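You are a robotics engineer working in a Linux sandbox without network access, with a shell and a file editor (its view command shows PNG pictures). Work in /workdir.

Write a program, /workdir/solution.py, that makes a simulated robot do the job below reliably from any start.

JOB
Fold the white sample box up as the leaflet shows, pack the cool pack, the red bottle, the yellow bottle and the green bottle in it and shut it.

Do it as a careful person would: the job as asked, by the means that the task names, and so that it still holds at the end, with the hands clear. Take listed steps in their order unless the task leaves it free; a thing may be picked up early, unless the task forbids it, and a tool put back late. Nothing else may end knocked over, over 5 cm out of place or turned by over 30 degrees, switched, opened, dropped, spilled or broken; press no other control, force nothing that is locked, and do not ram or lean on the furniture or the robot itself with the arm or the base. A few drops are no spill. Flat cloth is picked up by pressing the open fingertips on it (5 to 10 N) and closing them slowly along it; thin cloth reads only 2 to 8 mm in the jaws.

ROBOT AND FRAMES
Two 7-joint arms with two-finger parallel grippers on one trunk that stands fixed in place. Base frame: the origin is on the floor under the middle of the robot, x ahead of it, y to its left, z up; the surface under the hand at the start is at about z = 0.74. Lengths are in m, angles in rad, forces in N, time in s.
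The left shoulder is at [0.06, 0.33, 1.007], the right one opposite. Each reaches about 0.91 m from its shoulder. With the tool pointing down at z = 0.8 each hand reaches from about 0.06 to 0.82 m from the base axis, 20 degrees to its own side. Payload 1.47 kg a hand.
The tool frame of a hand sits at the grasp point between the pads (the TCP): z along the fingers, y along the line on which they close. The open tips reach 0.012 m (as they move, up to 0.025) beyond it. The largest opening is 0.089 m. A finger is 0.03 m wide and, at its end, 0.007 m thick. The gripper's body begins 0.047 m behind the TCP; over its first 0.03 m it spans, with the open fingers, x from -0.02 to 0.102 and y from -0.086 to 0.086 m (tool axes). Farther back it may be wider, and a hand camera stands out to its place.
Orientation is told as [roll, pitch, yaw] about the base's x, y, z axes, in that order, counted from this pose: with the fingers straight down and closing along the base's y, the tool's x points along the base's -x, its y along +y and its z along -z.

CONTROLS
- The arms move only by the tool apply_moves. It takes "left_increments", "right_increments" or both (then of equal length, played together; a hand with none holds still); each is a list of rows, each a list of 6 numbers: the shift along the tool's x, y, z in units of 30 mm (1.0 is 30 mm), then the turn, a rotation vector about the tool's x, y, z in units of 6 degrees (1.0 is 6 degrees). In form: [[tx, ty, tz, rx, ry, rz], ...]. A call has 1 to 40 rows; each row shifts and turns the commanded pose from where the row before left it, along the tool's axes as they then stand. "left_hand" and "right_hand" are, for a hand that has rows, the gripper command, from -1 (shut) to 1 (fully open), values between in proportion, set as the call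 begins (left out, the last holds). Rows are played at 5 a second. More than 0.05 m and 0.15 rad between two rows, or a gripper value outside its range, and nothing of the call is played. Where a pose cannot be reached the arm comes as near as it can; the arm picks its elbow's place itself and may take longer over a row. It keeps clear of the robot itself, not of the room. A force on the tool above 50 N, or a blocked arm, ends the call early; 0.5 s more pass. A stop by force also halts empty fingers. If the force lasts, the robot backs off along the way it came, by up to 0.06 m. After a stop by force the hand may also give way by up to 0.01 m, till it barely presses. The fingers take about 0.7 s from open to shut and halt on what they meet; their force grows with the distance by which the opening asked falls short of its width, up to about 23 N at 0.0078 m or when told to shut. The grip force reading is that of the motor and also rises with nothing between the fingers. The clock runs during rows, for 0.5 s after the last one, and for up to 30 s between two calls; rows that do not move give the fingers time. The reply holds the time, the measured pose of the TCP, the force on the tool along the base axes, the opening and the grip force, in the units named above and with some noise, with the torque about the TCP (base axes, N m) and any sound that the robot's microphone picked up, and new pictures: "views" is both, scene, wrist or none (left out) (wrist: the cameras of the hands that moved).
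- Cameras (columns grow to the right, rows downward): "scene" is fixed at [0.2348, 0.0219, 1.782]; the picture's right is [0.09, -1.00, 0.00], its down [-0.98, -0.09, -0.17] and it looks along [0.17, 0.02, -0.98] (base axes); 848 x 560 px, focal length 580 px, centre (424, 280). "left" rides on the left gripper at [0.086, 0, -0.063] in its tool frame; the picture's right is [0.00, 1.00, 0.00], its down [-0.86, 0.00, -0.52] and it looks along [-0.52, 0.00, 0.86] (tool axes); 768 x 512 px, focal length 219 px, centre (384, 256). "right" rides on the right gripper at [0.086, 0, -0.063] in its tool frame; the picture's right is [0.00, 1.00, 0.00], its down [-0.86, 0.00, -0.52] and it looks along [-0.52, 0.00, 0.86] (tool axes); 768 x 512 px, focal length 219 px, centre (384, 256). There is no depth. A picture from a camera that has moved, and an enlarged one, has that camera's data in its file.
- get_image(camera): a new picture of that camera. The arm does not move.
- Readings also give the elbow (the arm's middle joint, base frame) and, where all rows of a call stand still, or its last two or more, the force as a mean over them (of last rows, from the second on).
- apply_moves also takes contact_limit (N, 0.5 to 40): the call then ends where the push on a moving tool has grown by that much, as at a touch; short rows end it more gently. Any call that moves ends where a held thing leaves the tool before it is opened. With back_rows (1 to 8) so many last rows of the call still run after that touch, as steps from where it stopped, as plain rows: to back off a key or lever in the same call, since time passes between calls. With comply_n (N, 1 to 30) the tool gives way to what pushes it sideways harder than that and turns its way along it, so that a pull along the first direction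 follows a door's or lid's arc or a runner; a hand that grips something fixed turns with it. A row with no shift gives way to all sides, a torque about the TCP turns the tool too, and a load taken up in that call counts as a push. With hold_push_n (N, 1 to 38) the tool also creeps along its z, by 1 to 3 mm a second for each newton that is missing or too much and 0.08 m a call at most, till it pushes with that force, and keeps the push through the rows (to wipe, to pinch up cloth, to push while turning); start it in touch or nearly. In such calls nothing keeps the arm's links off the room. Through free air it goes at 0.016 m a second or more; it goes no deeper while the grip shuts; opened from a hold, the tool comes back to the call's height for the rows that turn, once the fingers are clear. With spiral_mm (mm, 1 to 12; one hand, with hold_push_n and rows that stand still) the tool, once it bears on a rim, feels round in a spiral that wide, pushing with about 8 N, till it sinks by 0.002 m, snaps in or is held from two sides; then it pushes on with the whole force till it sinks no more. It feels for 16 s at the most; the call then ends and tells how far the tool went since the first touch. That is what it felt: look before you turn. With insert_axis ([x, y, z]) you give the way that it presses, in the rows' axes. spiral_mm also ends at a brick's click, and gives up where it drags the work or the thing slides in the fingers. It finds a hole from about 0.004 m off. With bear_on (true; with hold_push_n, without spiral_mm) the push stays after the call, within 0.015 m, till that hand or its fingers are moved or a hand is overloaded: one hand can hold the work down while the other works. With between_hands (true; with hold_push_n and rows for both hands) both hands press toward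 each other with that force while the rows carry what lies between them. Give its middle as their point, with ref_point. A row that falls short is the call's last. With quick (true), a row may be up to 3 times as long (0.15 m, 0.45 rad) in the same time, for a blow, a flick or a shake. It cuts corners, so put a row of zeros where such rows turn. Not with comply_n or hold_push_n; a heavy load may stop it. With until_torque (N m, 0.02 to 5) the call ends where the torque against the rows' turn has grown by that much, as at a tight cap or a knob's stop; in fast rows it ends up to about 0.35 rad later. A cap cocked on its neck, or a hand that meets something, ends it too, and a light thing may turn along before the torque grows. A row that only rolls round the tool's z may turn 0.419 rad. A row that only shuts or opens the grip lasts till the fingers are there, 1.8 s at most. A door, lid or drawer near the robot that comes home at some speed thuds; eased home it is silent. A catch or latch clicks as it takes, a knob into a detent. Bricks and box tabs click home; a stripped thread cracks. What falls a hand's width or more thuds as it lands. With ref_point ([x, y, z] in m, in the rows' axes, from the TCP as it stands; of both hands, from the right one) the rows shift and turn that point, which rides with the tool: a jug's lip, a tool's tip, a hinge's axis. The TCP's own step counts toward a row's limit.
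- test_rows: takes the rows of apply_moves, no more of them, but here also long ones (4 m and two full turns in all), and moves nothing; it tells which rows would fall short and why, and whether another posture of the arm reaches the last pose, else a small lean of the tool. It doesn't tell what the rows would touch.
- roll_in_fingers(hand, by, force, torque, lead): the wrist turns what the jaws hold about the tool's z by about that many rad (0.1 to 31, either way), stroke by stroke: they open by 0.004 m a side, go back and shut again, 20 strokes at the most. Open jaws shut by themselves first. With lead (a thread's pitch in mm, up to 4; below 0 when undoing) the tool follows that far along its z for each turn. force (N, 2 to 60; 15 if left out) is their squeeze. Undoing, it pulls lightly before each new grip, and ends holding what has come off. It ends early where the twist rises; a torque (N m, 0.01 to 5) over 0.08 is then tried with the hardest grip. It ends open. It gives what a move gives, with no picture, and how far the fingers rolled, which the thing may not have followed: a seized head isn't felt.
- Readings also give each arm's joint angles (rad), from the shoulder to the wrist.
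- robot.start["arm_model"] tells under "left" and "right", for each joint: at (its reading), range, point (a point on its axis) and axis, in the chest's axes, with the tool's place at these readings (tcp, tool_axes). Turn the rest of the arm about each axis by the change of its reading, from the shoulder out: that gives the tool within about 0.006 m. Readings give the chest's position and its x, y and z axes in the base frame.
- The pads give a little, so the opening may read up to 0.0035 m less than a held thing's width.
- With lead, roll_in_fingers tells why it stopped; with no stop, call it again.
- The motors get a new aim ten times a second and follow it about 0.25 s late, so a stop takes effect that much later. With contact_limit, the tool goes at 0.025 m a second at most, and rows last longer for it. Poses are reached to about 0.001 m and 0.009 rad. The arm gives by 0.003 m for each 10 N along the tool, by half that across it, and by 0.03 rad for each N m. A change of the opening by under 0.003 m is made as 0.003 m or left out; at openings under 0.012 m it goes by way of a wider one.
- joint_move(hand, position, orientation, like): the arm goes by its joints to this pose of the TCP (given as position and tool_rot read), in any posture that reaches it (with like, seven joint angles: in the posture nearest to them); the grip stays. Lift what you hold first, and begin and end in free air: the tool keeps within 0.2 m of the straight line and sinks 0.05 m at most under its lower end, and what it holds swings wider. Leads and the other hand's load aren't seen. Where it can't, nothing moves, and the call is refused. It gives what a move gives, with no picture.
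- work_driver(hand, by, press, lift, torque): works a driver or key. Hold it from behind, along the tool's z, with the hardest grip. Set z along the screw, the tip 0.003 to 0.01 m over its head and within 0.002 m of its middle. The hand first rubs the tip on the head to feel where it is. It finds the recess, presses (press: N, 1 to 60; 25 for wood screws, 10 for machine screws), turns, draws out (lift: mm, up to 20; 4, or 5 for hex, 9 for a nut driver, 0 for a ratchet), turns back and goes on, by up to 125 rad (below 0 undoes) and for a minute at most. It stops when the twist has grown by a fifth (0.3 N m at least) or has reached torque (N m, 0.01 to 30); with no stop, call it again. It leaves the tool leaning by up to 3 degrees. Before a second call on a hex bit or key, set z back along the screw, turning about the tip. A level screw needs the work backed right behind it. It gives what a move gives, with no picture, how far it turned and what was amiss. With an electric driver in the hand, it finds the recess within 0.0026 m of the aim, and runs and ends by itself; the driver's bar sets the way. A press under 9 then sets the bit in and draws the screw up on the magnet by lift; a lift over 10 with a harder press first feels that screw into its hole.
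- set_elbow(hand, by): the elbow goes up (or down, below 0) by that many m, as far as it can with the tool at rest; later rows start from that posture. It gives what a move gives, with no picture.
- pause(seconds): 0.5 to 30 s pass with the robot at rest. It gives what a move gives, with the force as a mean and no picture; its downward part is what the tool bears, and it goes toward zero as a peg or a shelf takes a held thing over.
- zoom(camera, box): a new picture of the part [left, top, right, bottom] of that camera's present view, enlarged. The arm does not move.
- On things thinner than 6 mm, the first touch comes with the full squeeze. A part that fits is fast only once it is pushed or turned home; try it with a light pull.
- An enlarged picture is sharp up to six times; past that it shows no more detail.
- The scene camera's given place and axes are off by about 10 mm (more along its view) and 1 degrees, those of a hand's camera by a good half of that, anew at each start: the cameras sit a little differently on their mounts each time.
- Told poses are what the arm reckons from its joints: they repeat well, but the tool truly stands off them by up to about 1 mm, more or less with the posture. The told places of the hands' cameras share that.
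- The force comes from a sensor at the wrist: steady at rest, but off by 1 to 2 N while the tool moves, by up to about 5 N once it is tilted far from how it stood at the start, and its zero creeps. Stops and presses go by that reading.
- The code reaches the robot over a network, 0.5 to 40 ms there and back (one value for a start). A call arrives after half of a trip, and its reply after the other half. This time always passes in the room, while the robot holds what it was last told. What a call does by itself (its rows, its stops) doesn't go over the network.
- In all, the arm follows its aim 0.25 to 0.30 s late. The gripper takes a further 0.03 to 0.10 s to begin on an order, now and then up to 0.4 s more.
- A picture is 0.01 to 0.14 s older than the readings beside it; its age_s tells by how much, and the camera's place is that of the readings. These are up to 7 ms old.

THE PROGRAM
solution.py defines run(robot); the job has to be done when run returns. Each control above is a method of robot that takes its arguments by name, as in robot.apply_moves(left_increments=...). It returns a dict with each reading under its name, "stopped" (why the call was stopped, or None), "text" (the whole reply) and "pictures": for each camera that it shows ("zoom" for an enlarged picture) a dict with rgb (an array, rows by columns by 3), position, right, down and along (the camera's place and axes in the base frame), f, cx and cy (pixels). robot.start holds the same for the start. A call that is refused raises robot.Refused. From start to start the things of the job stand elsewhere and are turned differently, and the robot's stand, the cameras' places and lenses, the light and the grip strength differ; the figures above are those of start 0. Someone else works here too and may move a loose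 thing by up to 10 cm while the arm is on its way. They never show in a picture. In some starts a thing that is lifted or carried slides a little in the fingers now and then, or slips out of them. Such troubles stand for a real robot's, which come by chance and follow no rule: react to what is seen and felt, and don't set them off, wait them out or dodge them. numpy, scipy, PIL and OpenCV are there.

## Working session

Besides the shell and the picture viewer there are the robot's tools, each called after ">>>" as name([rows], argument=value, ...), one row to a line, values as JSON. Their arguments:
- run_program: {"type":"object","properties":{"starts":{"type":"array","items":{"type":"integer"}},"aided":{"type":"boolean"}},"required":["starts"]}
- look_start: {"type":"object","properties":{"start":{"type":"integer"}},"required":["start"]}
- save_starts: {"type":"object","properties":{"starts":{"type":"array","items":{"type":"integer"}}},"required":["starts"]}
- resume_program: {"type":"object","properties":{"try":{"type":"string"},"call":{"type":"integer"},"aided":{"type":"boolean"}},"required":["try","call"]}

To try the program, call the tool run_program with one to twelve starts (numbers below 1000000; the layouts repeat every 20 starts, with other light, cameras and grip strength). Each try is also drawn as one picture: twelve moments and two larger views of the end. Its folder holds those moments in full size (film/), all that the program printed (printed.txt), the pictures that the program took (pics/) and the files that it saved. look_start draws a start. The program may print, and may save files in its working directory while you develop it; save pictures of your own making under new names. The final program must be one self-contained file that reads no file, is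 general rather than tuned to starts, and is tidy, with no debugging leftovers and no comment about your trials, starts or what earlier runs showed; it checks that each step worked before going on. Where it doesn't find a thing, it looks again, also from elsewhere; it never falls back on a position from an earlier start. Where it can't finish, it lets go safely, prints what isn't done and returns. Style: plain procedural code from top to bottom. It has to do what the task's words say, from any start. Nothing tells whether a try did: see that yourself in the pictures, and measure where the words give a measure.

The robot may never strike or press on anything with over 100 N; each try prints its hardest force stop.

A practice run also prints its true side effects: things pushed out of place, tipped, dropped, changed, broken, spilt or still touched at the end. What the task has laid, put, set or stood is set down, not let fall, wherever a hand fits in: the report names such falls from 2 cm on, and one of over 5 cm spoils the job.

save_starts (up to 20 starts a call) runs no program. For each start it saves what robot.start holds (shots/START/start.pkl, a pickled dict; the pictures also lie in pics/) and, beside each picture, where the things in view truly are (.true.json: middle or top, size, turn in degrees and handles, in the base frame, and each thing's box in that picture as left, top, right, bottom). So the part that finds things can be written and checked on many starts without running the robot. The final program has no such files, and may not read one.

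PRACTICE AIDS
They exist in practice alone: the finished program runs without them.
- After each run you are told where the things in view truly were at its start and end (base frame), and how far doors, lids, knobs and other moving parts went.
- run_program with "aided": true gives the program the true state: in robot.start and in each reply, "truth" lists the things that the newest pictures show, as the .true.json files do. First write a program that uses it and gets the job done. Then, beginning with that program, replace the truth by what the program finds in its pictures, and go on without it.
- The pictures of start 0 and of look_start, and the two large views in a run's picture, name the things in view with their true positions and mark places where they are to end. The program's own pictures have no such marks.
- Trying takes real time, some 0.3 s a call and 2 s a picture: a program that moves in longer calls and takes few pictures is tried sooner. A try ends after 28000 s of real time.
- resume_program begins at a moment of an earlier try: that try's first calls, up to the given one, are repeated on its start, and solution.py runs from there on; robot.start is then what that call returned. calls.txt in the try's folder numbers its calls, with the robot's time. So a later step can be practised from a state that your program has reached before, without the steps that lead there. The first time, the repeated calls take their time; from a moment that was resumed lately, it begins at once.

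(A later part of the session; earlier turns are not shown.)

>>> run_program(starts=[300,301,303,304,305,307,309,315,316,317,318,319])

```text
start 300: the program ran to its end; ended at 755 s after 390 calls; force stops 0; side effects: none; picture: runs/079_start300/film.png
truly, at the start (base frame, m): white sample box middle [0.364, 0.216, 0.741], turned -48.0 degrees; cool pack middle [0.483, -0.037, 0.758], turned 62.0 degrees; white sample box inside top [0.365, 0.217, 0.743], turned -48.0 degrees; red bottle middle [0.482, -0.166, 0.763], turned 62.0 degrees; yellow bottle middle [0.429, -0.137, 0.763], turned 62.0 degrees; green bottle middle [0.376, -0.109, 0.763], turned 62.0 degrees; white sample box back wall middle [0.431, 0.277, 0.741], turned to -0.0 degrees (shut 90.0, open 0.0); white sample box right back ear middle [0.51, 0.189, 0.741], turned to 0.0 degrees (shut 90.0, open 0.0); white sample box lid middle [0.495, 0.334, 0.741], turned to 0.0 degrees (shut 90.0, open 0.0); white sample box right side middle [0.444, 0.128, 0.741], turned to 0.0 degrees (shut 90.0, open 0.0); white sample box right lid wing middle [0.569, 0.256, 0.741], turned to 0.0 degrees (shut 90.0, open 0.0); white sample box left back ear middle [0.352, 0.363, 0.741], turned to 0.0 degrees (shut 90.0, open 0.0); white sample box left side middle [0.285, 0.303, 0.741], turned to 0.0 degrees (shut 90.0, open 0.0); white sample box left lid wing middle [0.424, 0.416, 0.741], turned to 0.0 degrees (shut 90.0, open 0.0); white sample box front wall middle [0.297, 0.155, 0.741], turned to -0.0 degrees (shut 90.0, open 0.0); white sample box lid flap middle [0.555, 0.388, 0.741], turned to 0.0 degrees (shut 90.0, open 0.0)
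truly, at the end (base frame, m): white sample box wall top middle [0.355, 0.226, 0.785], turned to 88.0 degrees (shut 90.0, open 0.0); white sample box lid middle [0.428, 0.222, 0.785], turned to 92.1 degrees (shut 90.0, open 0.0); white sample box lid flap middle [0.363, 0.226, 0.769], turned to 87.1 degrees (shut 90.0, open 0.0); white sample box inner wall middle [0.359, 0.226, 0.764], turned to 91.0 degrees (shut 90.0, open 0.0); white sample box front wall middle [0.352, 0.226, 0.763], turned to 89.3 degrees (shut 90.0, open 0.0); white sample box right lid wing middle [0.42, 0.13, 0.769], turned to 87.4 degrees (shut 90.0, open 0.0); white sample box right side middle [0.416, 0.126, 0.763], turned to 89.6 degrees (shut 90.0, open 0.0); white sample box left lid wing middle [0.43, 0.315, 0.769], turned to 87.2 degrees (shut 90.0, open 0.0); white sample box left side middle [0.426, 0.319, 0.763], turned to 89.0 degrees (shut 90.0, open 0.0); white sample box back wall middle [0.491, 0.218, 0.763], turned to 86.9 degrees (shut 90.0, open 0.0); white sample box left back ear middle [0.491, 0.291, 0.763], turned to 89.3 degrees (shut 90.0, open 0.0); white sample board middle [0.454, -0.09, 0.744], turned 62.0 degrees
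truly, parts that move: white sample box back wall turns from 90 (shut) to 0 (open) degrees: -0 at the start, -0.3 to 89.3 on the way, 86.9 at the end; white sample box right back ear turns from 90 (shut) to 0 (open) degrees: 0 at the start, -10.6 to 172 on the way, 90 at the end; white sample box lid turns from 90 (shut) to 0 (open) degrees: 0 at the start, 0 to 92.1 on the way, 92.1 at the end; white sample box right side turns from 90 (shut) to 0 (open) degrees: 0 at the start, 0 to 139.9 on the way, 89.6 at the end; white sample box right lid wing turns from 90 (shut) to 0 (open) degrees: 0 at the start, 0 to 104.5 on the way, 87.4 at the end; white sample box left back ear turns from 90 (shut) to 0 (open) degrees: 0 at the start, -18.3 to 172 on the way, 89.3 at the end; white sample box left side turns from 90 (shut) to 0 (open) degrees: 0 at the start, 0 to 143.3 on the way, 89 at the end; white sample box left lid wing turns from 90 (shut) to 0 (open) degrees: 0 at the start, -1 to 104.5 on the way, 87.2 at the end
The box is folded, packed and shut.

start 301: the program ran to its end; ended at 772 s after 397 calls; force stops 0; side effects: none; picture: runs/079_start301/film.png
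truly, at the start (base frame, m): white sample box middle [0.434, 0.331, 0.741], turned -46.0 degrees; cool pack middle [0.482, -0.095, 0.758], turned 27.0 degrees; white sample box inside top [0.435, 0.332, 0.743], turned -46.0 degrees; red bottle middle [0.407, -0.2, 0.763], turned 27.0 degrees; yellow bottle middle [0.38, -0.146, 0.763], turned 27.0 degrees; green bottle middle [0.353, -0.092, 0.763], turned 27.0 degrees; white sample box right side middle [0.517, 0.247, 0.741], turned to 0.0 degrees (shut 90.0, open 0.0); white sample board middle [0.428, -0.122, 0.744], turned 27.0 degrees; white sample box right front ear middle [0.45, 0.182, 0.741], turned to -0.0 degrees (shut 90.0, open 0.0); white sample box front wall middle [0.369, 0.268, 0.741], turned to -0.0 degrees (shut 90.0, open 0.0); white sample box wall top middle [0.351, 0.25, 0.741], turned to -0.0 degrees (shut 90.0, open 0.0); white sample box right back ear middle [0.581, 0.31, 0.741], turned to 0.0 degrees (shut 90.0, open 0.0); white sample box inner wall middle [0.334, 0.233, 0.741], turned to 0.0 degrees (shut 90.0, open 0.0); white sample box back wall middle [0.499, 0.395, 0.741], turned to -0.0 degrees (shut 90.0, open 0.0); white sample box left side middle [0.351, 0.416, 0.741], turned to 0.0 degrees (shut 90.0, open 0.0); white sample box left front ear middle [0.285, 0.351, 0.741], turned to -0.0 degrees (shut 90.0, open 0.0)
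truly, at the end (base frame, m): white sample box wall top middle [0.362, 0.222, 0.785], turned to 84.8 degrees (shut 90.0, open 0.0); white sample box lid middle [0.435, 0.221, 0.786], turned to 91.9 degrees (shut 90.0, open 0.0); white sample box lid flap middle [0.37, 0.222, 0.77], turned to 87.3 degrees (shut 90.0, open 0.0); white sample box inner wall middle [0.366, 0.222, 0.764], turned to 94.2 degrees (shut 90.0, open 0.0); white sample box front wall middle [0.359, 0.222, 0.763], turned to 89.3 degrees (shut 90.0, open 0.0); white sample box right lid wing middle [0.431, 0.128, 0.77], turned to 87.2 degrees (shut 90.0, open 0.0); white sample box left lid wing middle [0.434, 0.314, 0.77], turned to 87.2 degrees (shut 90.0, open 0.0); white sample box right side middle [0.427, 0.124, 0.763], turned to 88.9 degrees (shut 90.0, open 0.0); white sample box left side middle [0.429, 0.318, 0.763], turned to 88.9 degrees (shut 90.0, open 0.0); white sample box back wall middle [0.498, 0.22, 0.763], turned to 86.9 degrees (shut 90.0, open 0.0); white sample box left back ear middle [0.495, 0.292, 0.763], turned to 89.3 degrees (shut 90.0, open 0.0); white sample board middle [0.428, -0.122, 0.744], turned 27.0 degrees
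truly, parts that move: white sample box right side turns from 90 (shut) to 0 (open) degrees: 0 at the start, 0 to 139.6 on the way, 88.9 at the end; white sample box right front ear turns from 90 (shut) to 0 (open) degrees: -0 at the start, -9.8 to 167.9 on the way, 89.5 at the end; white sample box front wall turns from 90 (shut) to 0 (open) degrees: -0 at the start, -0.2 to 91.6 on the way, 89.3 at the end; white sample box wall top turns from 90 (shut) to 0 (open) degrees: -0 at the start, -0 to 96.5 on the way, 84.8 at the end; white sample box right back ear turns from 90 (shut) to 0 (open) degrees: 0 at the start, -9.8 to 172 on the way, 89.2 at the end; white sample box inner wall turns from 90 (shut) to 0 (open) degrees: 0 at the start, 0 to 108 on the way, 94.2 at the end; white sample box back wall turns from 90 (shut) to 0 (open) degrees: -0 at the start, -0.1 to 89.8 on the way, 86.9 at the end; white sample box left side turns from 90 (shut) to 0 (open) degrees: 0 at the start, 0 to 143.2 on the way, 88.9 at the end
The box is folded, packed and shut.

start 303: the program ran to its end; ended at 884 s after 410 calls; force stops 0; side effects: none; picture: runs/079_start303/film.png
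truly, at the start (base frame, m): white sample box middle [0.623, 0.116, 0.741], turned -30.0 degrees; cool pack middle [0.543, -0.148, 0.758], turned -6.0 degrees; white sample box inside top [0.624, 0.118, 0.743], turned -30.0 degrees; red bottle middle [0.423, -0.196, 0.763], turned -6.0 degrees; yellow bottle middle [0.43, -0.136, 0.763], turned -6.0 degrees; green bottle middle [0.436, -0.076, 0.763], turned -6.0 degrees; white sample box left front ear middle [0.474, 0.095, 0.741], turned to -0.0 degrees (shut 90.0, open 0.0); white sample box left side middle [0.521, 0.176, 0.741], turned to 0.0 degrees (shut 90.0, open 0.0); white sample board middle [0.483, -0.142, 0.744], turned -6.0 degrees; white sample box left back ear middle [0.566, 0.253, 0.741], turned to 0.0 degrees (shut 90.0, open 0.0); white sample box front wall middle [0.577, 0.038, 0.741], turned to -0.0 degrees (shut 90.0, open 0.0); white sample box wall top middle [0.565, 0.016, 0.741], turned to -0.0 degrees (shut 90.0, open 0.0); white sample box inner wall middle [0.552, -0.005, 0.741], turned to 0.0 degrees (shut 90.0, open 0.0); white sample box back wall middle [0.668, 0.195, 0.741], turned to -0.0 degrees (shut 90.0, open 0.0); white sample box left lid wing middle [0.619, 0.325, 0.741], turned to 0.0 degrees (shut 90.0, open 0.0); white sample box lid middle [0.711, 0.269, 0.741], turned to 0.0 degrees (shut 90.0, open 0.0)
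truly, at the end (base frame, m): white sample box inside top [0.445, 0.219, 0.743], turned -92.0 degrees; white sample box lid middle [0.451, 0.219, 0.791], turned to 88.0 degrees (shut 90.0, open 0.0); white sample box lid flap middle [0.373, 0.222, 0.787], turned to 39.5 degrees (shut 90.0, open 0.0); white sample box wall top middle [0.377, 0.222, 0.785], turned to 83.7 degrees (shut 90.0, open 0.0); white sample box inner wall middle [0.381, 0.221, 0.764], turned to 95.3 degrees (shut 90.0, open 0.0); white sample box front wall middle [0.374, 0.222, 0.763], turned to 89.3 degrees (shut 90.0, open 0.0); white sample box right lid wing middle [0.443, 0.126, 0.775], turned to 87.0 degrees (shut 90.0, open 0.0); white sample box right side middle [0.439, 0.122, 0.763], turned to 88.7 degrees (shut 90.0, open 0.0); white sample box left lid wing middle [0.45, 0.311, 0.775], turned to 87.0 degrees (shut 90.0, open 0.0); white sample box back wall middle [0.513, 0.216, 0.763], turned to 86.6 degrees (shut 90.0, open 0.0); white sample box left side middle [0.447, 0.316, 0.763], turned to 88.7 degrees (shut 90.0, open 0.0); white sample box left back ear middle [0.512, 0.289, 0.763], turned to 89.2 degrees (shut 90.0, open 0.0); white sample board middle [0.483, -0.142, 0.744], turned -6.0 degrees; blue work t-shirt middle [0.755, 0.668, 0.784], its own corners (two of the hem, then the upper outer ends) [[0.849, 0.677, 0.745], [0.744, 0.649, 0.742], [0.835, 0.797, 0.752], [0.824, 0.608, 0.741]], the middle of its top edge [0.644, 0.7, 0.745], 12% lying open
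truly, parts that move: white sample box left front ear turns from 90 (shut) to 0 (open) degrees: -0 at the start, -17.9 to 169.2 on the way, 89.5 at the end; white sample box left side turns from 90 (shut) to 0 (open) degrees: 0 at the start, 0 to 143.1 on the way, 88.7 at the end; white sample box left back ear turns from 90 (shut) to 0 (open) degrees: 0 at the start, -17.8 to 172 on the way, 89.2 at the end; white sample box front wall turns from 90 (shut) to 0 (open) degrees: -0 at the start, -0 to 91.6 on the way, 89.3 at the end; white sample box wall top turns from 90 (shut) to 0 (open) degrees: -0 at the start, -0 to 97.5 on the way, 83.7 at the end; white sample box inner wall turns from 90 (shut) to 0 (open) degrees: 0 at the start, 0 to 109.2 on the way, 95.3 at the end; white sample box back wall turns from 90 (shut) to 0 (open) degrees: -0 at the start, -0.1 to 90 on the way, 86.6 at the end; white sample box left lid wing turns from 90 (shut) to 0 (open) degrees: 0 at the start, -0.3 to 105.1 on the way, 87 at the end
Stopped, since the card does not stay as it was put. Not done: shutting the box

start 304: the program ran to its end; ended at 266 s after 140 calls; force stops 0; side effects: none; picture: runs/079_start304/film.png
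truly, at the start (base frame, m): white sample box middle [0.468, 0.206, 0.741], turned 98.0 degrees; cool pack middle [0.482, -0.045, 0.758], turned 44.0 degrees; white sample box inside top [0.467, 0.205, 0.743], turned 98.0 degrees; red bottle middle [0.441, -0.166, 0.763], turned 44.0 degrees; yellow bottle middle [0.4, -0.123, 0.763], turned 44.0 degrees; green bottle middle [0.358, -0.08, 0.763], turned 44.0 degrees; white sample board middle [0.438, -0.086, 0.744], turned 44.0 degrees; white sample box back wall middle [0.378, 0.194, 0.741], turned to -0.0 degrees (shut 90.0, open 0.0); white sample box left side middle [0.484, 0.088, 0.741], turned to 0.0 degrees (shut 90.0, open 0.0); white sample box left back ear middle [0.395, 0.077, 0.741], turned to 0.0 degrees (shut 90.0, open 0.0); white sample box lid middle [0.294, 0.183, 0.741], turned to 0.0 degrees (shut 90.0, open 0.0); white sample box front wall middle [0.558, 0.218, 0.741], turned to -0.0 degrees (shut 90.0, open 0.0); white sample box right side middle [0.453, 0.323, 0.741], turned to 0.0 degrees (shut 90.0, open 0.0); white sample box right back ear middle [0.364, 0.311, 0.741], turned to 0.0 degrees (shut 90.0, open 0.0); white sample box left lid wing middle [0.305, 0.075, 0.741], turned to 0.0 degrees (shut 90.0, open 0.0); white sample box wall top middle [0.583, 0.221, 0.741], turned to -0.0 degrees (shut 90.0, open 0.0)
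truly, at the end (base frame, m): white sample box middle [0.451, 0.237, 0.742], turned -60.0 degrees; cool pack middle [0.482, -0.045, 0.758], turned 44.0 degrees; white sample box inside top [0.453, 0.238, 0.743], turned -60.0 degrees; red bottle middle [0.441, -0.166, 0.763], turned 44.0 degrees; yellow bottle middle [0.4, -0.123, 0.763], turned 44.0 degrees; green bottle middle [0.358, -0.08, 0.763], turned 44.0 degrees; white sample box right side middle [0.51, 0.135, 0.742], turned to 0.0 degrees (shut 90.0, open 0.0); white sample box left side middle [0.392, 0.339, 0.742], turned to 0.0 degrees (shut 90.0, open 0.0); white sample box right back ear middle [0.588, 0.18, 0.742], turned to 0.0 degrees (shut 90.0, open 0.0); white sample box left back ear middle [0.47, 0.384, 0.742], turned to 0.0 degrees (shut 90.0, open 0.0); white sample box right front ear middle [0.43, 0.088, 0.742], turned to 0.0 degrees (shut 90.0, open 0.0); white sample box left front ear middle [0.312, 0.293, 0.742], turned to 0.0 degrees (shut 90.0, open 0.0); white sample box back wall middle [0.53, 0.283, 0.742], turned to -0.0 degrees (shut 90.0, open 0.0); white sample box front wall middle [0.373, 0.192, 0.742], turned to 0.0 degrees (shut 90.0, open 0.0); white sample box right lid wing middle [0.66, 0.233, 0.742], turned to 0.0 degrees (shut 90.0, open 0.0); white sample box left lid wing middle [0.552, 0.42, 0.742], turned to 0.0 degrees (shut 90.0, open 0.0)
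truly, parts that move: white sample box back wall turns from 90 (shut) to 0 (open) degrees: -0 at the start, -0 to -0 on the way, -0 at the end; white sample box left side turns from 90 (shut) to 0 (open) degrees: 0 at the start, 0 to 0 on the way, 0 at the end; white sample box left back ear turns from 90 (shut) to 0 (open) degrees: 0 at the start, 0 to 0 on the way, 0 at the end; white sample box lid turns from 90 (shut) to 0 (open) degrees: 0 at the start, 0 to 0 on the way, 0 at the end; white sample box front wall turns from 90 (shut) to 0 (open) degrees: -0 at the start, -0 to -0 on the way, 0 at the end; white sample box right side turns from 90 (shut) to 0 (open) degrees: 0 at the start, 0 to 0 on the way, 0 at the end; white sample box right back ear turns from 90 (shut) to 0 (open) degrees: 0 at the start, 0 to 0 on the way, 0 at the end; white sample box left lid wing turns from 90 (shut) to 0 (open) degrees: 0 at the start, 0 to 0.1 on the way, 0 at the end
Stopped, since the card does not stay as it was put. Not done: folding the sides up; folding the front ears in; raising the front wall and locking it; folding the back ears in; raising the back wall and folding the wings and the flap in; packing the cool pack and the bottles; shutting the box

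start 305: the program ran to its end; ended at 774 s after 394 calls; force stops 0; side effects: none; picture: runs/079_start305/film.png
truly, at the start (base frame, m): white sample box middle [0.487, 0.222, 0.741], turned 17.0 degrees; cool pack middle [0.451, -0.051, 0.758], turned -177.0 degrees; white sample box inside top [0.487, 0.223, 0.743], turned 17.0 degrees; red bottle middle [0.561, 0.015, 0.763], turned -177.0 degrees; yellow bottle middle [0.564, -0.045, 0.763], turned -177.0 degrees; green bottle middle [0.567, -0.105, 0.763], turned -177.0 degrees; white sample box back wall middle [0.461, 0.308, 0.741], turned to -0.0 degrees (shut 90.0, open 0.0); white sample box right side middle [0.601, 0.255, 0.741], turned to 0.0 degrees (shut 90.0, open 0.0); white sample box front wall middle [0.513, 0.135, 0.741], turned to -0.0 degrees (shut 90.0, open 0.0); white sample box right back ear middle [0.575, 0.342, 0.741], turned to 0.0 degrees (shut 90.0, open 0.0); white sample box left side middle [0.374, 0.188, 0.741], turned to 0.0 degrees (shut 90.0, open 0.0); white sample box left back ear middle [0.349, 0.274, 0.741], turned to 0.0 degrees (shut 90.0, open 0.0); white sample box wall top middle [0.521, 0.111, 0.741], turned to -0.0 degrees (shut 90.0, open 0.0); white sample box lid middle [0.437, 0.39, 0.741], turned to 0.0 degrees (shut 90.0, open 0.0); white sample box right front ear middle [0.627, 0.166, 0.741], turned to -0.0 degrees (shut 90.0, open 0.0); white sample box inner wall middle [0.528, 0.087, 0.741], turned to 0.0 degrees (shut 90.0, open 0.0)
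truly, at the end (base frame, m): white sample box wall top middle [0.35, 0.226, 0.785], turned to 85.5 degrees (shut 90.0, open 0.0); white sample box lid middle [0.424, 0.223, 0.786], turned to 91.8 degrees (shut 90.0, open 0.0); white sample box lid flap middle [0.359, 0.225, 0.77], turned to 87.4 degrees (shut 90.0, open 0.0); white sample box inner wall middle [0.354, 0.225, 0.764], turned to 93.5 degrees (shut 90.0, open 0.0); white sample box front wall middle [0.347, 0.226, 0.763], turned to 89.3 degrees (shut 90.0, open 0.0); white sample box right lid wing middle [0.418, 0.131, 0.77], turned to 87.2 degrees (shut 90.0, open 0.0); white sample box left lid wing middle [0.423, 0.316, 0.77], turned to 87.2 degrees (shut 90.0, open 0.0); white sample box right side middle [0.413, 0.127, 0.763], turned to 88.9 degrees (shut 90.0, open 0.0); white sample box left side middle [0.419, 0.32, 0.763], turned to 88.9 degrees (shut 90.0, open 0.0); white sample box back wall middle [0.487, 0.221, 0.763], turned to 86.9 degrees (shut 90.0, open 0.0); white sample box left back ear middle [0.485, 0.294, 0.763], turned to 89.3 degrees (shut 90.0, open 0.0); white sample board middle [0.51, -0.048, 0.744], turned -177.0 degrees
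truly, parts that move: white sample box back wall turns from 90 (shut) to 0 (open) degrees: -0 at the start, -0.1 to 86.9 on the way, 86.9 at the end; white sample box right side turns from 90 (shut) to 0 (open) degrees: 0 at the start, 0 to 139.2 on the way, 88.9 at the end; white sample box front wall turns from 90 (shut) to 0 (open) degrees: -0 at the start, -0 to 91.6 on the way, 89.3 at the end; white sample box right back ear turns from 90 (shut) to 0 (open) degrees: 0 at the start, -9 to 172 on the way, 89.2 at the end; white sample box left side turns from 90 (shut) to 0 (open) degrees: 0 at the start, 0 to 143.5 on the way, 88.9 at the end; white sample box left back ear turns from 90 (shut) to 0 (open) degrees: 0 at the start, -18.8 to 172 on the way, 89.3 at the end; white sample box wall top turns from 90 (shut) to 0 (open) degrees: -0 at the start, -0 to 97.1 on the way, 85.5 at the end; white sample box lid turns from 90 (shut) to 0 (open) degrees: 0 at the start, -0.1 to 91.8 on the way, 91.8 at the end
The box is folded, packed and shut.

start 307: the program ran to its end; ended at 806 s after 408 calls; force stops 0; side effects: none; picture: runs/079_start307/film.png
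truly, at the start (base frame, m): white sample box middle [0.482, 0.341, 0.741], turned -24.0 degrees; cool pack middle [0.41, -0.183, 0.758], turned -127.0 degrees; white sample box inside top [0.483, 0.342, 0.743], turned -24.0 degrees; red bottle middle [0.43, -0.056, 0.763], turned -127.0 degrees; yellow bottle middle [0.478, -0.092, 0.763], turned -127.0 degrees; green bottle middle [0.526, -0.128, 0.763], turned -127.0 degrees; white sample board middle [0.446, -0.135, 0.744], turned -127.0 degrees; white sample box inner wall middle [0.426, 0.212, 0.741], turned to 0.0 degrees (shut 90.0, open 0.0); white sample box wall top middle [0.435, 0.235, 0.741], turned to -0.0 degrees (shut 90.0, open 0.0); white sample box front wall middle [0.446, 0.258, 0.741], turned to -0.0 degrees (shut 90.0, open 0.0); white sample box left front ear middle [0.337, 0.303, 0.741], turned to -0.0 degrees (shut 90.0, open 0.0); white sample box left side middle [0.374, 0.388, 0.741], turned to 0.0 degrees (shut 90.0, open 0.0); white sample box right front ear middle [0.553, 0.208, 0.741], turned to -0.0 degrees (shut 90.0, open 0.0); white sample box right side middle [0.59, 0.293, 0.741], turned to 0.0 degrees (shut 90.0, open 0.0); white sample box back wall middle [0.519, 0.424, 0.741], turned to -0.0 degrees (shut 90.0, open 0.0); box leaflet middle [0.805, 0.013, 0.873], turned -74.0 degrees
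truly, at the end (base frame, m): white sample box wall top middle [0.27, 0.23, 0.785], turned to 86.1 degrees (shut 90.0, open 0.0); white sample box lid middle [0.343, 0.226, 0.785], turned to 92.2 degrees (shut 90.0, open 0.0); white sample box lid flap middle [0.278, 0.23, 0.769], turned to 87.2 degrees (shut 90.0, open 0.0); white sample box inner wall middle [0.274, 0.23, 0.764], turned to 93.0 degrees (shut 90.0, open 0.0); white sample box front wall middle [0.266, 0.23, 0.763], turned to 89.3 degrees (shut 90.0, open 0.0); white sample box right lid wing middle [0.334, 0.133, 0.769], turned to 87.2 degrees (shut 90.0, open 0.0); white sample box right side middle [0.33, 0.129, 0.763], turned to 89.0 degrees (shut 90.0, open 0.0); white sample box left lid wing middle [0.345, 0.318, 0.769], turned to 87.2 degrees (shut 90.0, open 0.0); white sample box left side middle [0.342, 0.323, 0.763], turned to 89.0 degrees (shut 90.0, open 0.0); white sample box back wall middle [0.406, 0.222, 0.763], turned to 87.1 degrees (shut 90.0, open 0.0); white sample box left back ear middle [0.406, 0.294, 0.763], turned to 89.6 degrees (shut 90.0, open 0.0); white sample board middle [0.446, -0.135, 0.744], turned -127.0 degrees
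truly, parts that move: white sample box inner wall turns from 90 (shut) to 0 (open) degrees: 0 at the start, 0 to 109.3 on the way, 93 at the end; white sample box wall top turns from 90 (shut) to 0 (open) degrees: -0 at the start, -0 to 97.5 on the way, 86.1 at the end; white sample box front wall turns from 90 (shut) to 0 (open) degrees: -0 at the start, -0 to 91.7 on the way, 89.3 at the end; white sample box left front ear turns from 90 (shut) to 0 (open) degrees: -0 at the start, -23.6 to 166.9 on the way, 89.5 at the end; white sample box left side turns from 90 (shut) to 0 (open) degrees: 0 at the start, 0 to 145.3 on the way, 89 at the end; white sample box right front ear turns from 90 (shut) to 0 (open) degrees: -0 at the start, -10.9 to 171.8 on the way, 89.5 at the end; white sample box right side turns from 90 (shut) to 0 (open) degrees: 0 at the start, 0 to 139.9 on the way, 89 at the end; white sample box back wall turns from 90 (shut) to 0 (open) degrees: -0 at the start, -0.3 to 90.6 on the way, 87.1 at the end
The box is folded, packed and shut.

start 309: the program ran to its end; ended at 749 s after 386 calls; force stops 0; side effects: none; picture: runs/079_start309/film.png
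truly, at the start (base frame, m): white sample box middle [0.365, 0.367, 0.741], turned -39.0 degrees; cool pack middle [0.432, -0.023, 0.758], turned 73.0 degrees; white sample box inside top [0.367, 0.369, 0.743], turned -39.0 degrees; red bottle middle [0.457, -0.149, 0.763], turned 73.0 degrees; yellow bottle middle [0.4, -0.132, 0.763], turned 73.0 degrees; green bottle middle [0.342, -0.115, 0.763], turned 73.0 degrees; white sample board middle [0.415, -0.081, 0.744], turned 73.0 degrees; white sample box right front ear middle [0.399, 0.221, 0.741], turned to -0.0 degrees (shut 90.0, open 0.0); white sample box right side middle [0.457, 0.293, 0.741], turned to 0.0 degrees (shut 90.0, open 0.0); white sample box front wall middle [0.308, 0.297, 0.741], turned to -0.0 degrees (shut 90.0, open 0.0); white sample box wall top middle [0.293, 0.277, 0.741], turned to -0.0 degrees (shut 90.0, open 0.0); white sample box inner wall middle [0.277, 0.258, 0.741], turned to 0.0 degrees (shut 90.0, open 0.0); white sample box right back ear middle [0.514, 0.363, 0.741], turned to 0.0 degrees (shut 90.0, open 0.0); white sample box back wall middle [0.423, 0.438, 0.741], turned to -0.0 degrees (shut 90.0, open 0.0); box leaflet middle [0.785, -0.03, 0.873], turned -89.0 degrees; white sample box left front ear middle [0.215, 0.369, 0.741], turned to -0.0 degrees (shut 90.0, open 0.0)
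truly, at the end (base frame, m): white sample box wall top middle [0.296, 0.228, 0.785], turned to 86.5 degrees (shut 90.0, open 0.0); white sample box lid middle [0.369, 0.227, 0.786], turned to 91.7 degrees (shut 90.0, open 0.0); white sample box lid flap middle [0.304, 0.228, 0.77], turned to 87.5 degrees (shut 90.0, open 0.0); white sample box inner wall middle [0.3, 0.228, 0.764], turned to 92.6 degrees (shut 90.0, open 0.0); white sample box front wall middle [0.293, 0.228, 0.763], turned to 89.3 degrees (shut 90.0, open 0.0); white sample box right lid wing middle [0.365, 0.135, 0.77], turned to 87.2 degrees (shut 90.0, open 0.0); white sample box left lid wing middle [0.367, 0.32, 0.77], turned to 87.2 degrees (shut 90.0, open 0.0); white sample box right side middle [0.361, 0.13, 0.763], turned to 88.9 degrees (shut 90.0, open 0.0); white sample box left side middle [0.363, 0.324, 0.763], turned to 88.9 degrees (shut 90.0, open 0.0); white sample box back wall middle [0.432, 0.227, 0.763], turned to 86.9 degrees (shut 90.0, open 0.0); white sample box left back ear middle [0.428, 0.299, 0.763], turned to 89.3 degrees (shut 90.0, open 0.0); white sample board middle [0.415, -0.081, 0.744], turned 73.0 degrees
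truly, parts that move: white sample box right front ear turns from 90 (shut) to 0 (open) degrees: -0 at the start, -10.8 to 168.8 on the way, 89.5 at the end; white sample box right side turns from 90 (shut) to 0 (open) degrees: 0 at the start, 0 to 140 on the way, 88.9 at the end; white sample box front wall turns from 90 (shut) to 0 (open) degrees: -0 at the start, -0 to 91.7 on the way, 89.3 at the end; white sample box wall top turns from 90 (shut) to 0 (open) degrees: -0 at the start, -0 to 97.7 on the way, 86.5 at the end; white sample box inner wall turns from 90 (shut) to 0 (open) degrees: 0 at the start, 0 to 100.9 on the way, 92.6 at the end; white sample box right back ear turns from 90 (shut) to 0 (open) degrees: 0 at the start, -10.8 to 172 on the way, 89.2 at the end; white sample box back wall turns from 90 (shut) to 0 (open) degrees: -0 at the start, -0.4 to 86.9 on the way, 86.9 at the end; white sample box left front ear turns from 90 (shut) to 0 (open) degrees: -0 at the start, -18.6 to 168.9 on the way, 89.5 at the end
The box is folded, packed and shut.

start 315: the program ran to its end; ended at 777 s after 391 calls; force stops 0; side effects: none; picture: runs/079_start315/film.png
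truly, at the start (base frame, m): white sample box middle [0.572, 0.177, 0.741], turned 20.0 degrees; cool pack middle [0.581, -0.122, 0.758], turned 49.0 degrees; white sample box inside top [0.571, 0.178, 0.743], turned 20.0 degrees; red bottle middle [0.551, -0.247, 0.763], turned 49.0 degrees; yellow bottle middle [0.506, -0.207, 0.763], turned 49.0 degrees; green bottle middle [0.461, -0.168, 0.763], turned 49.0 degrees; white sample box left front ear middle [0.493, 0.049, 0.741], turned to -0.0 degrees (shut 90.0, open 0.0); white sample box left side middle [0.461, 0.136, 0.741], turned to 0.0 degrees (shut 90.0, open 0.0); white sample box left back ear middle [0.43, 0.22, 0.741], turned to 0.0 degrees (shut 90.0, open 0.0); white sample box front wall middle [0.603, 0.092, 0.741], turned to -0.0 degrees (shut 90.0, open 0.0); white sample box wall top middle [0.612, 0.068, 0.741], turned to -0.0 degrees (shut 90.0, open 0.0); white sample box inner wall middle [0.62, 0.045, 0.741], turned to 0.0 degrees (shut 90.0, open 0.0); white sample box back wall middle [0.54, 0.262, 0.741], turned to -0.0 degrees (shut 90.0, open 0.0); white sample box left lid wing middle [0.408, 0.307, 0.741], turned to 0.0 degrees (shut 90.0, open 0.0); white sample board middle [0.541, -0.167, 0.744], turned 49.0 degrees; white sample box right front ear middle [0.714, 0.131, 0.741], turned to -0.0 degrees (shut 90.0, open 0.0)
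truly, at the end (base frame, m): white sample box inside top [0.412, 0.219, 0.743], turned -91.0 degrees; white sample box wall top middle [0.344, 0.221, 0.785], turned to 85.7 degrees (shut 90.0, open 0.0); white sample box lid middle [0.417, 0.219, 0.785], turned to 92.1 degrees (shut 90.0, open 0.0); white sample box lid flap middle [0.352, 0.221, 0.769], turned to 87.1 degrees (shut 90.0, open 0.0); white sample box inner wall middle [0.348, 0.221, 0.764], turned to 93.3 degrees (shut 90.0, open 0.0); white sample box front wall middle [0.341, 0.221, 0.763], turned to 89.3 degrees (shut 90.0, open 0.0); white sample box right lid wing middle [0.412, 0.126, 0.769], turned to 87.2 degrees (shut 90.0, open 0.0); white sample box right side middle [0.408, 0.122, 0.763], turned to 88.9 degrees (shut 90.0, open 0.0); white sample box left lid wing middle [0.417, 0.312, 0.769], turned to 87.2 degrees (shut 90.0, open 0.0); white sample box left side middle [0.413, 0.316, 0.763], turned to 88.9 degrees (shut 90.0, open 0.0); white sample box back wall middle [0.48, 0.218, 0.763], turned to 87.0 degrees (shut 90.0, open 0.0); white sample box left back ear middle [0.478, 0.29, 0.763], turned to 89.3 degrees (shut 90.0, open 0.0); white sample board middle [0.541, -0.167, 0.744], turned 49.0 degrees
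truly, parts that move: white sample box left front ear turns from 90 (shut) to 0 (open) degrees: -0 at the start, -20.2 to 170.7 on the way, 89.5 at the end; white sample box left side turns from 90 (shut) to 0 (open) degrees: 0 at the start, 0 to 144 on the way, 88.9 at the end; white sample box left back ear turns from 90 (shut) to 0 (open) degrees: 0 at the start, -20.1 to 172 on the way, 89.3 at the end; white sample box front wall turns from 90 (shut) to 0 (open) degrees: -0 at the start, -0 to 91.7 on the way, 89.3 at the end; white sample box wall top turns from 90 (shut) to 0 (open) degrees: -0 at the start, -0 to 97.7 on the way, 85.7 at the end; white sample box inner wall turns from 90 (shut) to 0 (open) degrees: 0 at the start, 0 to 109 on the way, 93.3 at the end; white sample box back wall turns from 90 (shut) to 0 (open) degrees: -0 at the start, -0 to 88 on the way, 87 at the end; white sample box left lid wing turns from 90 (shut) to 0 (open) degrees: 0 at the start, -0.7 to 104.1 on the way, 87.2 at the end
The box is folded, packed and shut.

start 316: the program ran to its end; ended at 781 s after 403 calls; force stops 0; side effects: none; picture: runs/079_start316/film.png
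truly, at the start (base frame, m): white sample box middle [0.554, 0.208, 0.741], turned -11.0 degrees; cool pack middle [0.429, -0.19, 0.758], turned -136.0 degrees; white sample box inside top [0.554, 0.21, 0.743], turned -11.0 degrees; red bottle middle [0.47, -0.068, 0.763], turned -136.0 degrees; yellow bottle middle [0.512, -0.111, 0.763], turned -136.0 degrees; green bottle middle [0.553, -0.155, 0.763], turned -136.0 degrees; white sample box left side middle [0.438, 0.232, 0.741], turned to 0.0 degrees (shut 90.0, open 0.0); white sample box left back ear middle [0.456, 0.32, 0.741], turned to 0.0 degrees (shut 90.0, open 0.0); white sample box back wall middle [0.572, 0.297, 0.741], turned to -0.0 degrees (shut 90.0, open 0.0); white sample box left front ear middle [0.42, 0.141, 0.741], turned to -0.0 degrees (shut 90.0, open 0.0); white sample board middle [0.473, -0.148, 0.744], turned -136.0 degrees; white sample box front wall middle [0.536, 0.119, 0.741], turned to -0.0 degrees (shut 90.0, open 0.0); white sample box wall top middle [0.531, 0.095, 0.741], turned to -0.0 degrees (shut 90.0, open 0.0); white sample box left lid wing middle [0.484, 0.405, 0.741], turned to 0.0 degrees (shut 90.0, open 0.0); white sample box inner wall middle [0.526, 0.071, 0.741], turned to 0.0 degrees (shut 90.0, open 0.0); white sample box lid middle [0.589, 0.381, 0.741], turned to 0.0 degrees (shut 90.0, open 0.0)
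truly, at the end (base frame, m): white sample box wall top middle [0.355, 0.226, 0.785], turned to 86.8 degrees (shut 90.0, open 0.0); white sample box lid middle [0.428, 0.223, 0.786], turned to 92.1 degrees (shut 90.0, open 0.0); white sample box lid flap middle [0.363, 0.225, 0.769], turned to 87.2 degrees (shut 90.0, open 0.0); white sample box inner wall middle [0.359, 0.226, 0.764], turned to 92.3 degrees (shut 90.0, open 0.0); white sample box front wall middle [0.351, 0.226, 0.763], turned to 89.3 degrees (shut 90.0, open 0.0); white sample box right lid wing middle [0.422, 0.131, 0.77], turned to 87.4 degrees (shut 90.0, open 0.0); white sample box left lid wing middle [0.428, 0.316, 0.77], turned to 87.2 degrees (shut 90.0, open 0.0); white sample box right side middle [0.417, 0.127, 0.763], turned to 89.6 degrees (shut 90.0, open 0.0); white sample box left side middle [0.424, 0.32, 0.763], turned to 88.9 degrees (shut 90.0, open 0.0); white sample box back wall middle [0.491, 0.221, 0.763], turned to 86.9 degrees (shut 90.0, open 0.0); white sample box left back ear middle [0.489, 0.294, 0.763], turned to 89.3 degrees (shut 90.0, open 0.0); white sample board middle [0.473, -0.148, 0.744], turned -136.0 degrees
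truly, parts that move: white sample box left side turns from 90 (shut) to 0 (open) degrees: 0 at the start, 0 to 142.9 on the way, 88.9 at the end; white sample box left back ear turns from 90 (shut) to 0 (open) degrees: 0 at the start, -17.4 to 172 on the way, 89.3 at the end; white sample box back wall turns from 90 (shut) to 0 (open) degrees: -0 at the start, -0.2 to 89.8 on the way, 86.9 at the end; white sample box left front ear turns from 90 (shut) to 0 (open) degrees: -0 at the start, -17.5 to 169.8 on the way, 89.5 at the end; white sample box front wall turns from 90 (shut) to 0 (open) degrees: -0 at the start, -0.1 to 91.7 on the way, 89.3 at the end; white sample box wall top turns from 90 (shut) to 0 (open) degrees: -0 at the start, -0 to 97.6 on the way, 86.8 at the end; white sample box left lid wing turns from 90 (shut) to 0 (open) degrees: 0 at the start, -1.4 to 104.6 on the way, 87.2 at the end; white sample box inner wall turns from 90 (shut) to 0 (open) degrees: 0 at the start, 0 to 101.8 on the way, 92.3 at the end
The box is folded, packed and shut.

start 317: the program ran to its end; ended at 745 s after 382 calls; force stops 0; side effects: none; picture: runs/079_start317/film.png
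truly, at the start (base frame, m): white sample box middle [0.502, 0.218, 0.741], turned -125.0 degrees; cool pack middle [0.529, -0.137, 0.758], turned 82.0 degrees; white sample box inside top [0.503, 0.217, 0.743], turned -125.0 degrees; red bottle middle [0.572, -0.258, 0.763], turned 82.0 degrees; yellow bottle middle [0.513, -0.249, 0.763], turned 82.0 degrees; green bottle middle [0.453, -0.24, 0.763], turned 82.0 degrees; white sample board middle [0.52, -0.196, 0.744], turned 82.0 degrees; white sample box right side middle [0.435, 0.121, 0.741], turned to 0.0 degrees (shut 90.0, open 0.0); white sample box right front ear middle [0.358, 0.174, 0.741], turned to -0.0 degrees (shut 90.0, open 0.0); white sample box front wall middle [0.427, 0.27, 0.741], turned to -0.0 degrees (shut 90.0, open 0.0); white sample box wall top middle [0.407, 0.284, 0.741], turned to -0.0 degrees (shut 90.0, open 0.0); white sample box inner wall middle [0.387, 0.298, 0.741], turned to 0.0 degrees (shut 90.0, open 0.0); white sample box right back ear middle [0.509, 0.07, 0.741], turned to 0.0 degrees (shut 90.0, open 0.0); white sample box back wall middle [0.577, 0.167, 0.741], turned to -0.0 degrees (shut 90.0, open 0.0); white sample box left side middle [0.569, 0.316, 0.741], turned to 0.0 degrees (shut 90.0, open 0.0); white sample box left front ear middle [0.493, 0.368, 0.741], turned to -0.0 degrees (shut 90.0, open 0.0)
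truly, at the end (base frame, m): white sample box wall top middle [0.352, 0.227, 0.785], turned to 87.0 degrees (shut 90.0, open 0.0); white sample box lid middle [0.425, 0.224, 0.786], turned to 92.1 degrees (shut 90.0, open 0.0); white sample box lid flap middle [0.36, 0.226, 0.769], turned to 87.2 degrees (shut 90.0, open 0.0); white sample box inner wall middle [0.356, 0.226, 0.764], turned to 92.0 degrees (shut 90.0, open 0.0); white sample box front wall middle [0.348, 0.227, 0.763], turned to 89.3 degrees (shut 90.0, open 0.0); white sample box right lid wing middle [0.418, 0.131, 0.77], turned to 87.3 degrees (shut 90.0, open 0.0); white sample box left lid wing middle [0.426, 0.316, 0.77], turned to 87.2 degrees (shut 90.0, open 0.0); white sample box right side middle [0.414, 0.127, 0.763], turned to 89.2 degrees (shut 90.0, open 0.0); white sample box left side middle [0.422, 0.321, 0.763], turned to 88.9 degrees (shut 90.0, open 0.0); white sample box back wall middle [0.488, 0.221, 0.763], turned to 86.9 degrees (shut 90.0, open 0.0); white sample box left back ear middle [0.487, 0.294, 0.763], turned to 89.3 degrees (shut 90.0, open 0.0); blue work t-shirt middle [0.705, 0.718, 0.784], its own corners (two of the hem, then the upper outer ends) [[0.799, 0.727, 0.745], [0.694, 0.699, 0.742], [0.785, 0.847, 0.752], [0.774, 0.658, 0.741]], the middle of its top edge [0.594, 0.75, 0.745], 12% lying open
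truly, parts that move: white sample box right side turns from 90 (shut) to 0 (open) degrees: 0 at the start, 0 to 139.2 on the way, 89.2 at the end; white sample box right front ear turns from 90 (shut) to 0 (open) degrees: -0 at the start, -9.2 to 169.1 on the way, 89.5 at the end; white sample box front wall turns from 90 (shut) to 0 (open) degrees: -0 at the start, -0 to 91.6 on the way, 89.3 at the end; white sample box wall top turns from 90 (shut) to 0 (open) degrees: -0 at the start, -0 to 98.2 on the way, 87 at the end; white sample box inner wall turns from 90 (shut) to 0 (open) degrees: 0 at the start, 0 to 109.2 on the way, 92 at the end; white sample box right back ear turns from 90 (shut) to 0 (open) degrees: 0 at the start, -9.2 to 172 on the way, 89.3 at the end; white sample box back wall turns from 90 (shut) to 0 (open) degrees: -0 at the start, -0.6 to 87 on the way, 86.9 at the end; white sample box left side turns from 90 (shut) to 0 (open) degrees: 0 at the start, 0 to 143.1 on the way, 88.9 at the end
The box is folded, packed and shut.

start 318: the program ran to its end; ended at 790 s after 390 calls; force stops 0; side effects: none; picture: runs/079_start318/film.png
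truly, at the start (base frame, m): white sample box middle [0.363, 0.334, 0.741], turned -66.0 degrees; cool pack middle [0.506, -0.062, 0.758], turned -34.0 degrees; white sample box inside top [0.364, 0.335, 0.743], turned -66.0 degrees; red bottle middle [0.379, -0.049, 0.763], turned -34.0 degrees; yellow bottle middle [0.412, 0.001, 0.763], turned -34.0 degrees; green bottle middle [0.446, 0.051, 0.763], turned -34.0 degrees; white sample board middle [0.457, -0.029, 0.744], turned -34.0 degrees; white sample box back wall middle [0.446, 0.371, 0.741], turned to -0.0 degrees (shut 90.0, open 0.0); white sample box right back ear middle [0.493, 0.262, 0.741], turned to 0.0 degrees (shut 90.0, open 0.0); white sample box right side middle [0.41, 0.226, 0.741], turned to 0.0 degrees (shut 90.0, open 0.0); white sample box lid middle [0.524, 0.405, 0.741], turned to 0.0 degrees (shut 90.0, open 0.0); white sample box left back ear middle [0.398, 0.479, 0.741], turned to 0.0 degrees (shut 90.0, open 0.0); white sample box left side middle [0.316, 0.443, 0.741], turned to 0.0 degrees (shut 90.0, open 0.0); white sample box front wall middle [0.28, 0.298, 0.741], turned to -0.0 degrees (shut 90.0, open 0.0); white sample box wall top middle [0.257, 0.288, 0.741], turned to -0.0 degrees (shut 90.0, open 0.0); white sample box right lid wing middle [0.57, 0.307, 0.741], turned to 0.0 degrees (shut 90.0, open 0.0)
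truly, at the end (base frame, m): white sample box wall top middle [0.311, 0.262, 0.785], turned to 86.1 degrees (shut 90.0, open 0.0); white sample box lid middle [0.384, 0.26, 0.785], turned to 92.2 degrees (shut 90.0, open 0.0); white sample box lid flap middle [0.319, 0.262, 0.769], turned to 87.1 degrees (shut 90.0, open 0.0); white sample box inner wall middle [0.314, 0.262, 0.764], turned to 93.0 degrees (shut 90.0, open 0.0); white sample box front wall middle [0.307, 0.262, 0.763], turned to 89.3 degrees (shut 90.0, open 0.0); white sample box right lid wing middle [0.379, 0.168, 0.769], turned to 87.2 degrees (shut 90.0, open 0.0); white sample box right side middle [0.374, 0.164, 0.763], turned to 88.9 degrees (shut 90.0, open 0.0); white sample box left lid wing middle [0.383, 0.353, 0.769], turned to 87.2 degrees (shut 90.0, open 0.0); white sample box left side middle [0.379, 0.357, 0.763], turned to 88.9 degrees (shut 90.0, open 0.0); white sample box back wall middle [0.447, 0.259, 0.763], turned to 87.0 degrees (shut 90.0, open 0.0); white sample box left back ear middle [0.444, 0.331, 0.763], turned to 89.4 degrees (shut 90.0, open 0.0); white sample board middle [0.457, -0.029, 0.744], turned -34.0 degrees
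truly, parts that move: white sample box back wall turns from 90 (shut) to 0 (open) degrees: -0 at the start, -0.3 to 87 on the way, 87 at the end; white sample box right back ear turns from 90 (shut) to 0 (open) degrees: 0 at the start, -11.3 to 172 on the way, 89.2 at the end; white sample box right side turns from 90 (shut) to 0 (open) degrees: 0 at the start, 0 to 140.3 on the way, 88.9 at the end; white sample box lid turns from 90 (shut) to 0 (open) degrees: 0 at the start, -0.2 to 92.2 on the way, 92.2 at the end; white sample box left back ear turns from 90 (shut) to 0 (open) degrees: 0 at the start, -15.4 to 172 on the way, 89.4 at the end; white sample box left side turns from 90 (shut) to 0 (open) degrees: 0 at the start, 0 to 142.1 on the way, 88.9 at the end; white sample box front wall turns from 90 (shut) to 0 (open) degrees: -0 at the start, -0 to 91.7 on the way, 89.3 at the end; white sample box wall top turns from 90 (shut) to 0 (open) degrees: -0 at the start, -0 to 97.9 on the way, 86.1 at the end
The box is folded, packed and shut.

start 319: the program ran to its end; ended at 785 s after 408 calls; force stops 0; side effects: none; picture: runs/079_start319/film.png
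truly, at the start (base frame, m): white sample box middle [0.583, 0.316, 0.741], turned -55.0 degrees; cool pack middle [0.669, -0.09, 0.758], turned 2.0 degrees; white sample box inside top [0.585, 0.317, 0.743], turned -55.0 degrees; red bottle middle [0.558, -0.155, 0.763], turned 2.0 degrees; yellow bottle middle [0.556, -0.095, 0.763], turned 2.0 degrees; green bottle middle [0.554, -0.035, 0.763], turned 2.0 degrees; white sample box inner wall middle [0.468, 0.237, 0.741], turned to 0.0 degrees (shut 90.0, open 0.0); white sample box wall top middle [0.488, 0.251, 0.741], turned to -0.0 degrees (shut 90.0, open 0.0); white sample board middle [0.609, -0.093, 0.744], turned 2.0 degrees; white sample box front wall middle [0.509, 0.265, 0.741], turned to -0.0 degrees (shut 90.0, open 0.0); white sample box left front ear middle [0.44, 0.36, 0.741], turned to -0.0 degrees (shut 90.0, open 0.0); white sample box right front ear middle [0.574, 0.167, 0.741], turned to -0.0 degrees (shut 90.0, open 0.0); white sample box left side middle [0.516, 0.414, 0.741], turned to 0.0 degrees (shut 90.0, open 0.0); white sample box right side middle [0.651, 0.219, 0.741], turned to 0.0 degrees (shut 90.0, open 0.0); white sample box back wall middle [0.658, 0.368, 0.741], turned to -0.0 degrees (shut 90.0, open 0.0)
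truly, at the end (base frame, m): white sample box middle [0.448, 0.217, 0.741], turned -93.0 degrees; white sample box inside top [0.45, 0.216, 0.743], turned -93.0 degrees; white sample box wall top middle [0.382, 0.22, 0.785], turned to 88.2 degrees (shut 90.0, open 0.0); white sample box lid middle [0.455, 0.216, 0.786], turned to 92.0 degrees (shut 90.0, open 0.0); white sample box lid flap middle [0.391, 0.22, 0.77], turned to 87.2 degrees (shut 90.0, open 0.0); white sample box inner wall middle [0.386, 0.22, 0.764], turned to 90.9 degrees (shut 90.0, open 0.0); white sample box front wall middle [0.379, 0.22, 0.763], turned to 89.3 degrees (shut 90.0, open 0.0); white sample box right lid wing middle [0.447, 0.124, 0.77], turned to 87.3 degrees (shut 90.0, open 0.0); white sample box left lid wing middle [0.458, 0.309, 0.77], turned to 87.2 degrees (shut 90.0, open 0.0); white sample box right side middle [0.443, 0.12, 0.763], turned to 89.1 degrees (shut 90.0, open 0.0); white sample box left side middle [0.454, 0.313, 0.763], turned to 89.0 degrees (shut 90.0, open 0.0); white sample box back wall middle [0.518, 0.213, 0.763], turned to 86.9 degrees (shut 90.0, open 0.0); white sample box left back ear middle [0.518, 0.285, 0.763], turned to 89.3 degrees (shut 90.0, open 0.0); white sample board middle [0.609, -0.093, 0.744], turned 2.0 degrees
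truly, parts that move: white sample box inner wall turns from 90 (shut) to 0 (open) degrees: 0 at the start, 0 to 109 on the way, 90.9 at the end; white sample box wall top turns from 90 (shut) to 0 (open) degrees: -0 at the start, -0 to 97.9 on the way, 88.2 at the end; white sample box front wall turns from 90 (shut) to 0 (open) degrees: -0 at the start, -0 to 91.6 on the way, 89.3 at the end; white sample box left front ear turns from 90 (shut) to 0 (open) degrees: -0 at the start, -17.6 to 167.5 on the way, 89.5 at the end; white sample box right front ear turns from 90 (shut) to 0 (open) degrees: -0 at the start, -8.4 to 167.9 on the way, 89.5 at the end; white sample box left side turns from 90 (shut) to 0 (open) degrees: 0 at the start, 0 to 142.9 on the way, 89 at the end; white sample box right side turns from 90 (shut) to 0 (open) degrees: 0 at the start, 0 to 138.9 on the way, 89.1 at the end; white sample box back wall turns from 90 (shut) to 0 (open) degrees: -0 at the start, -0.3 to 90 on the way, 86.9 at the end
The box is folded, packed and shut.
```

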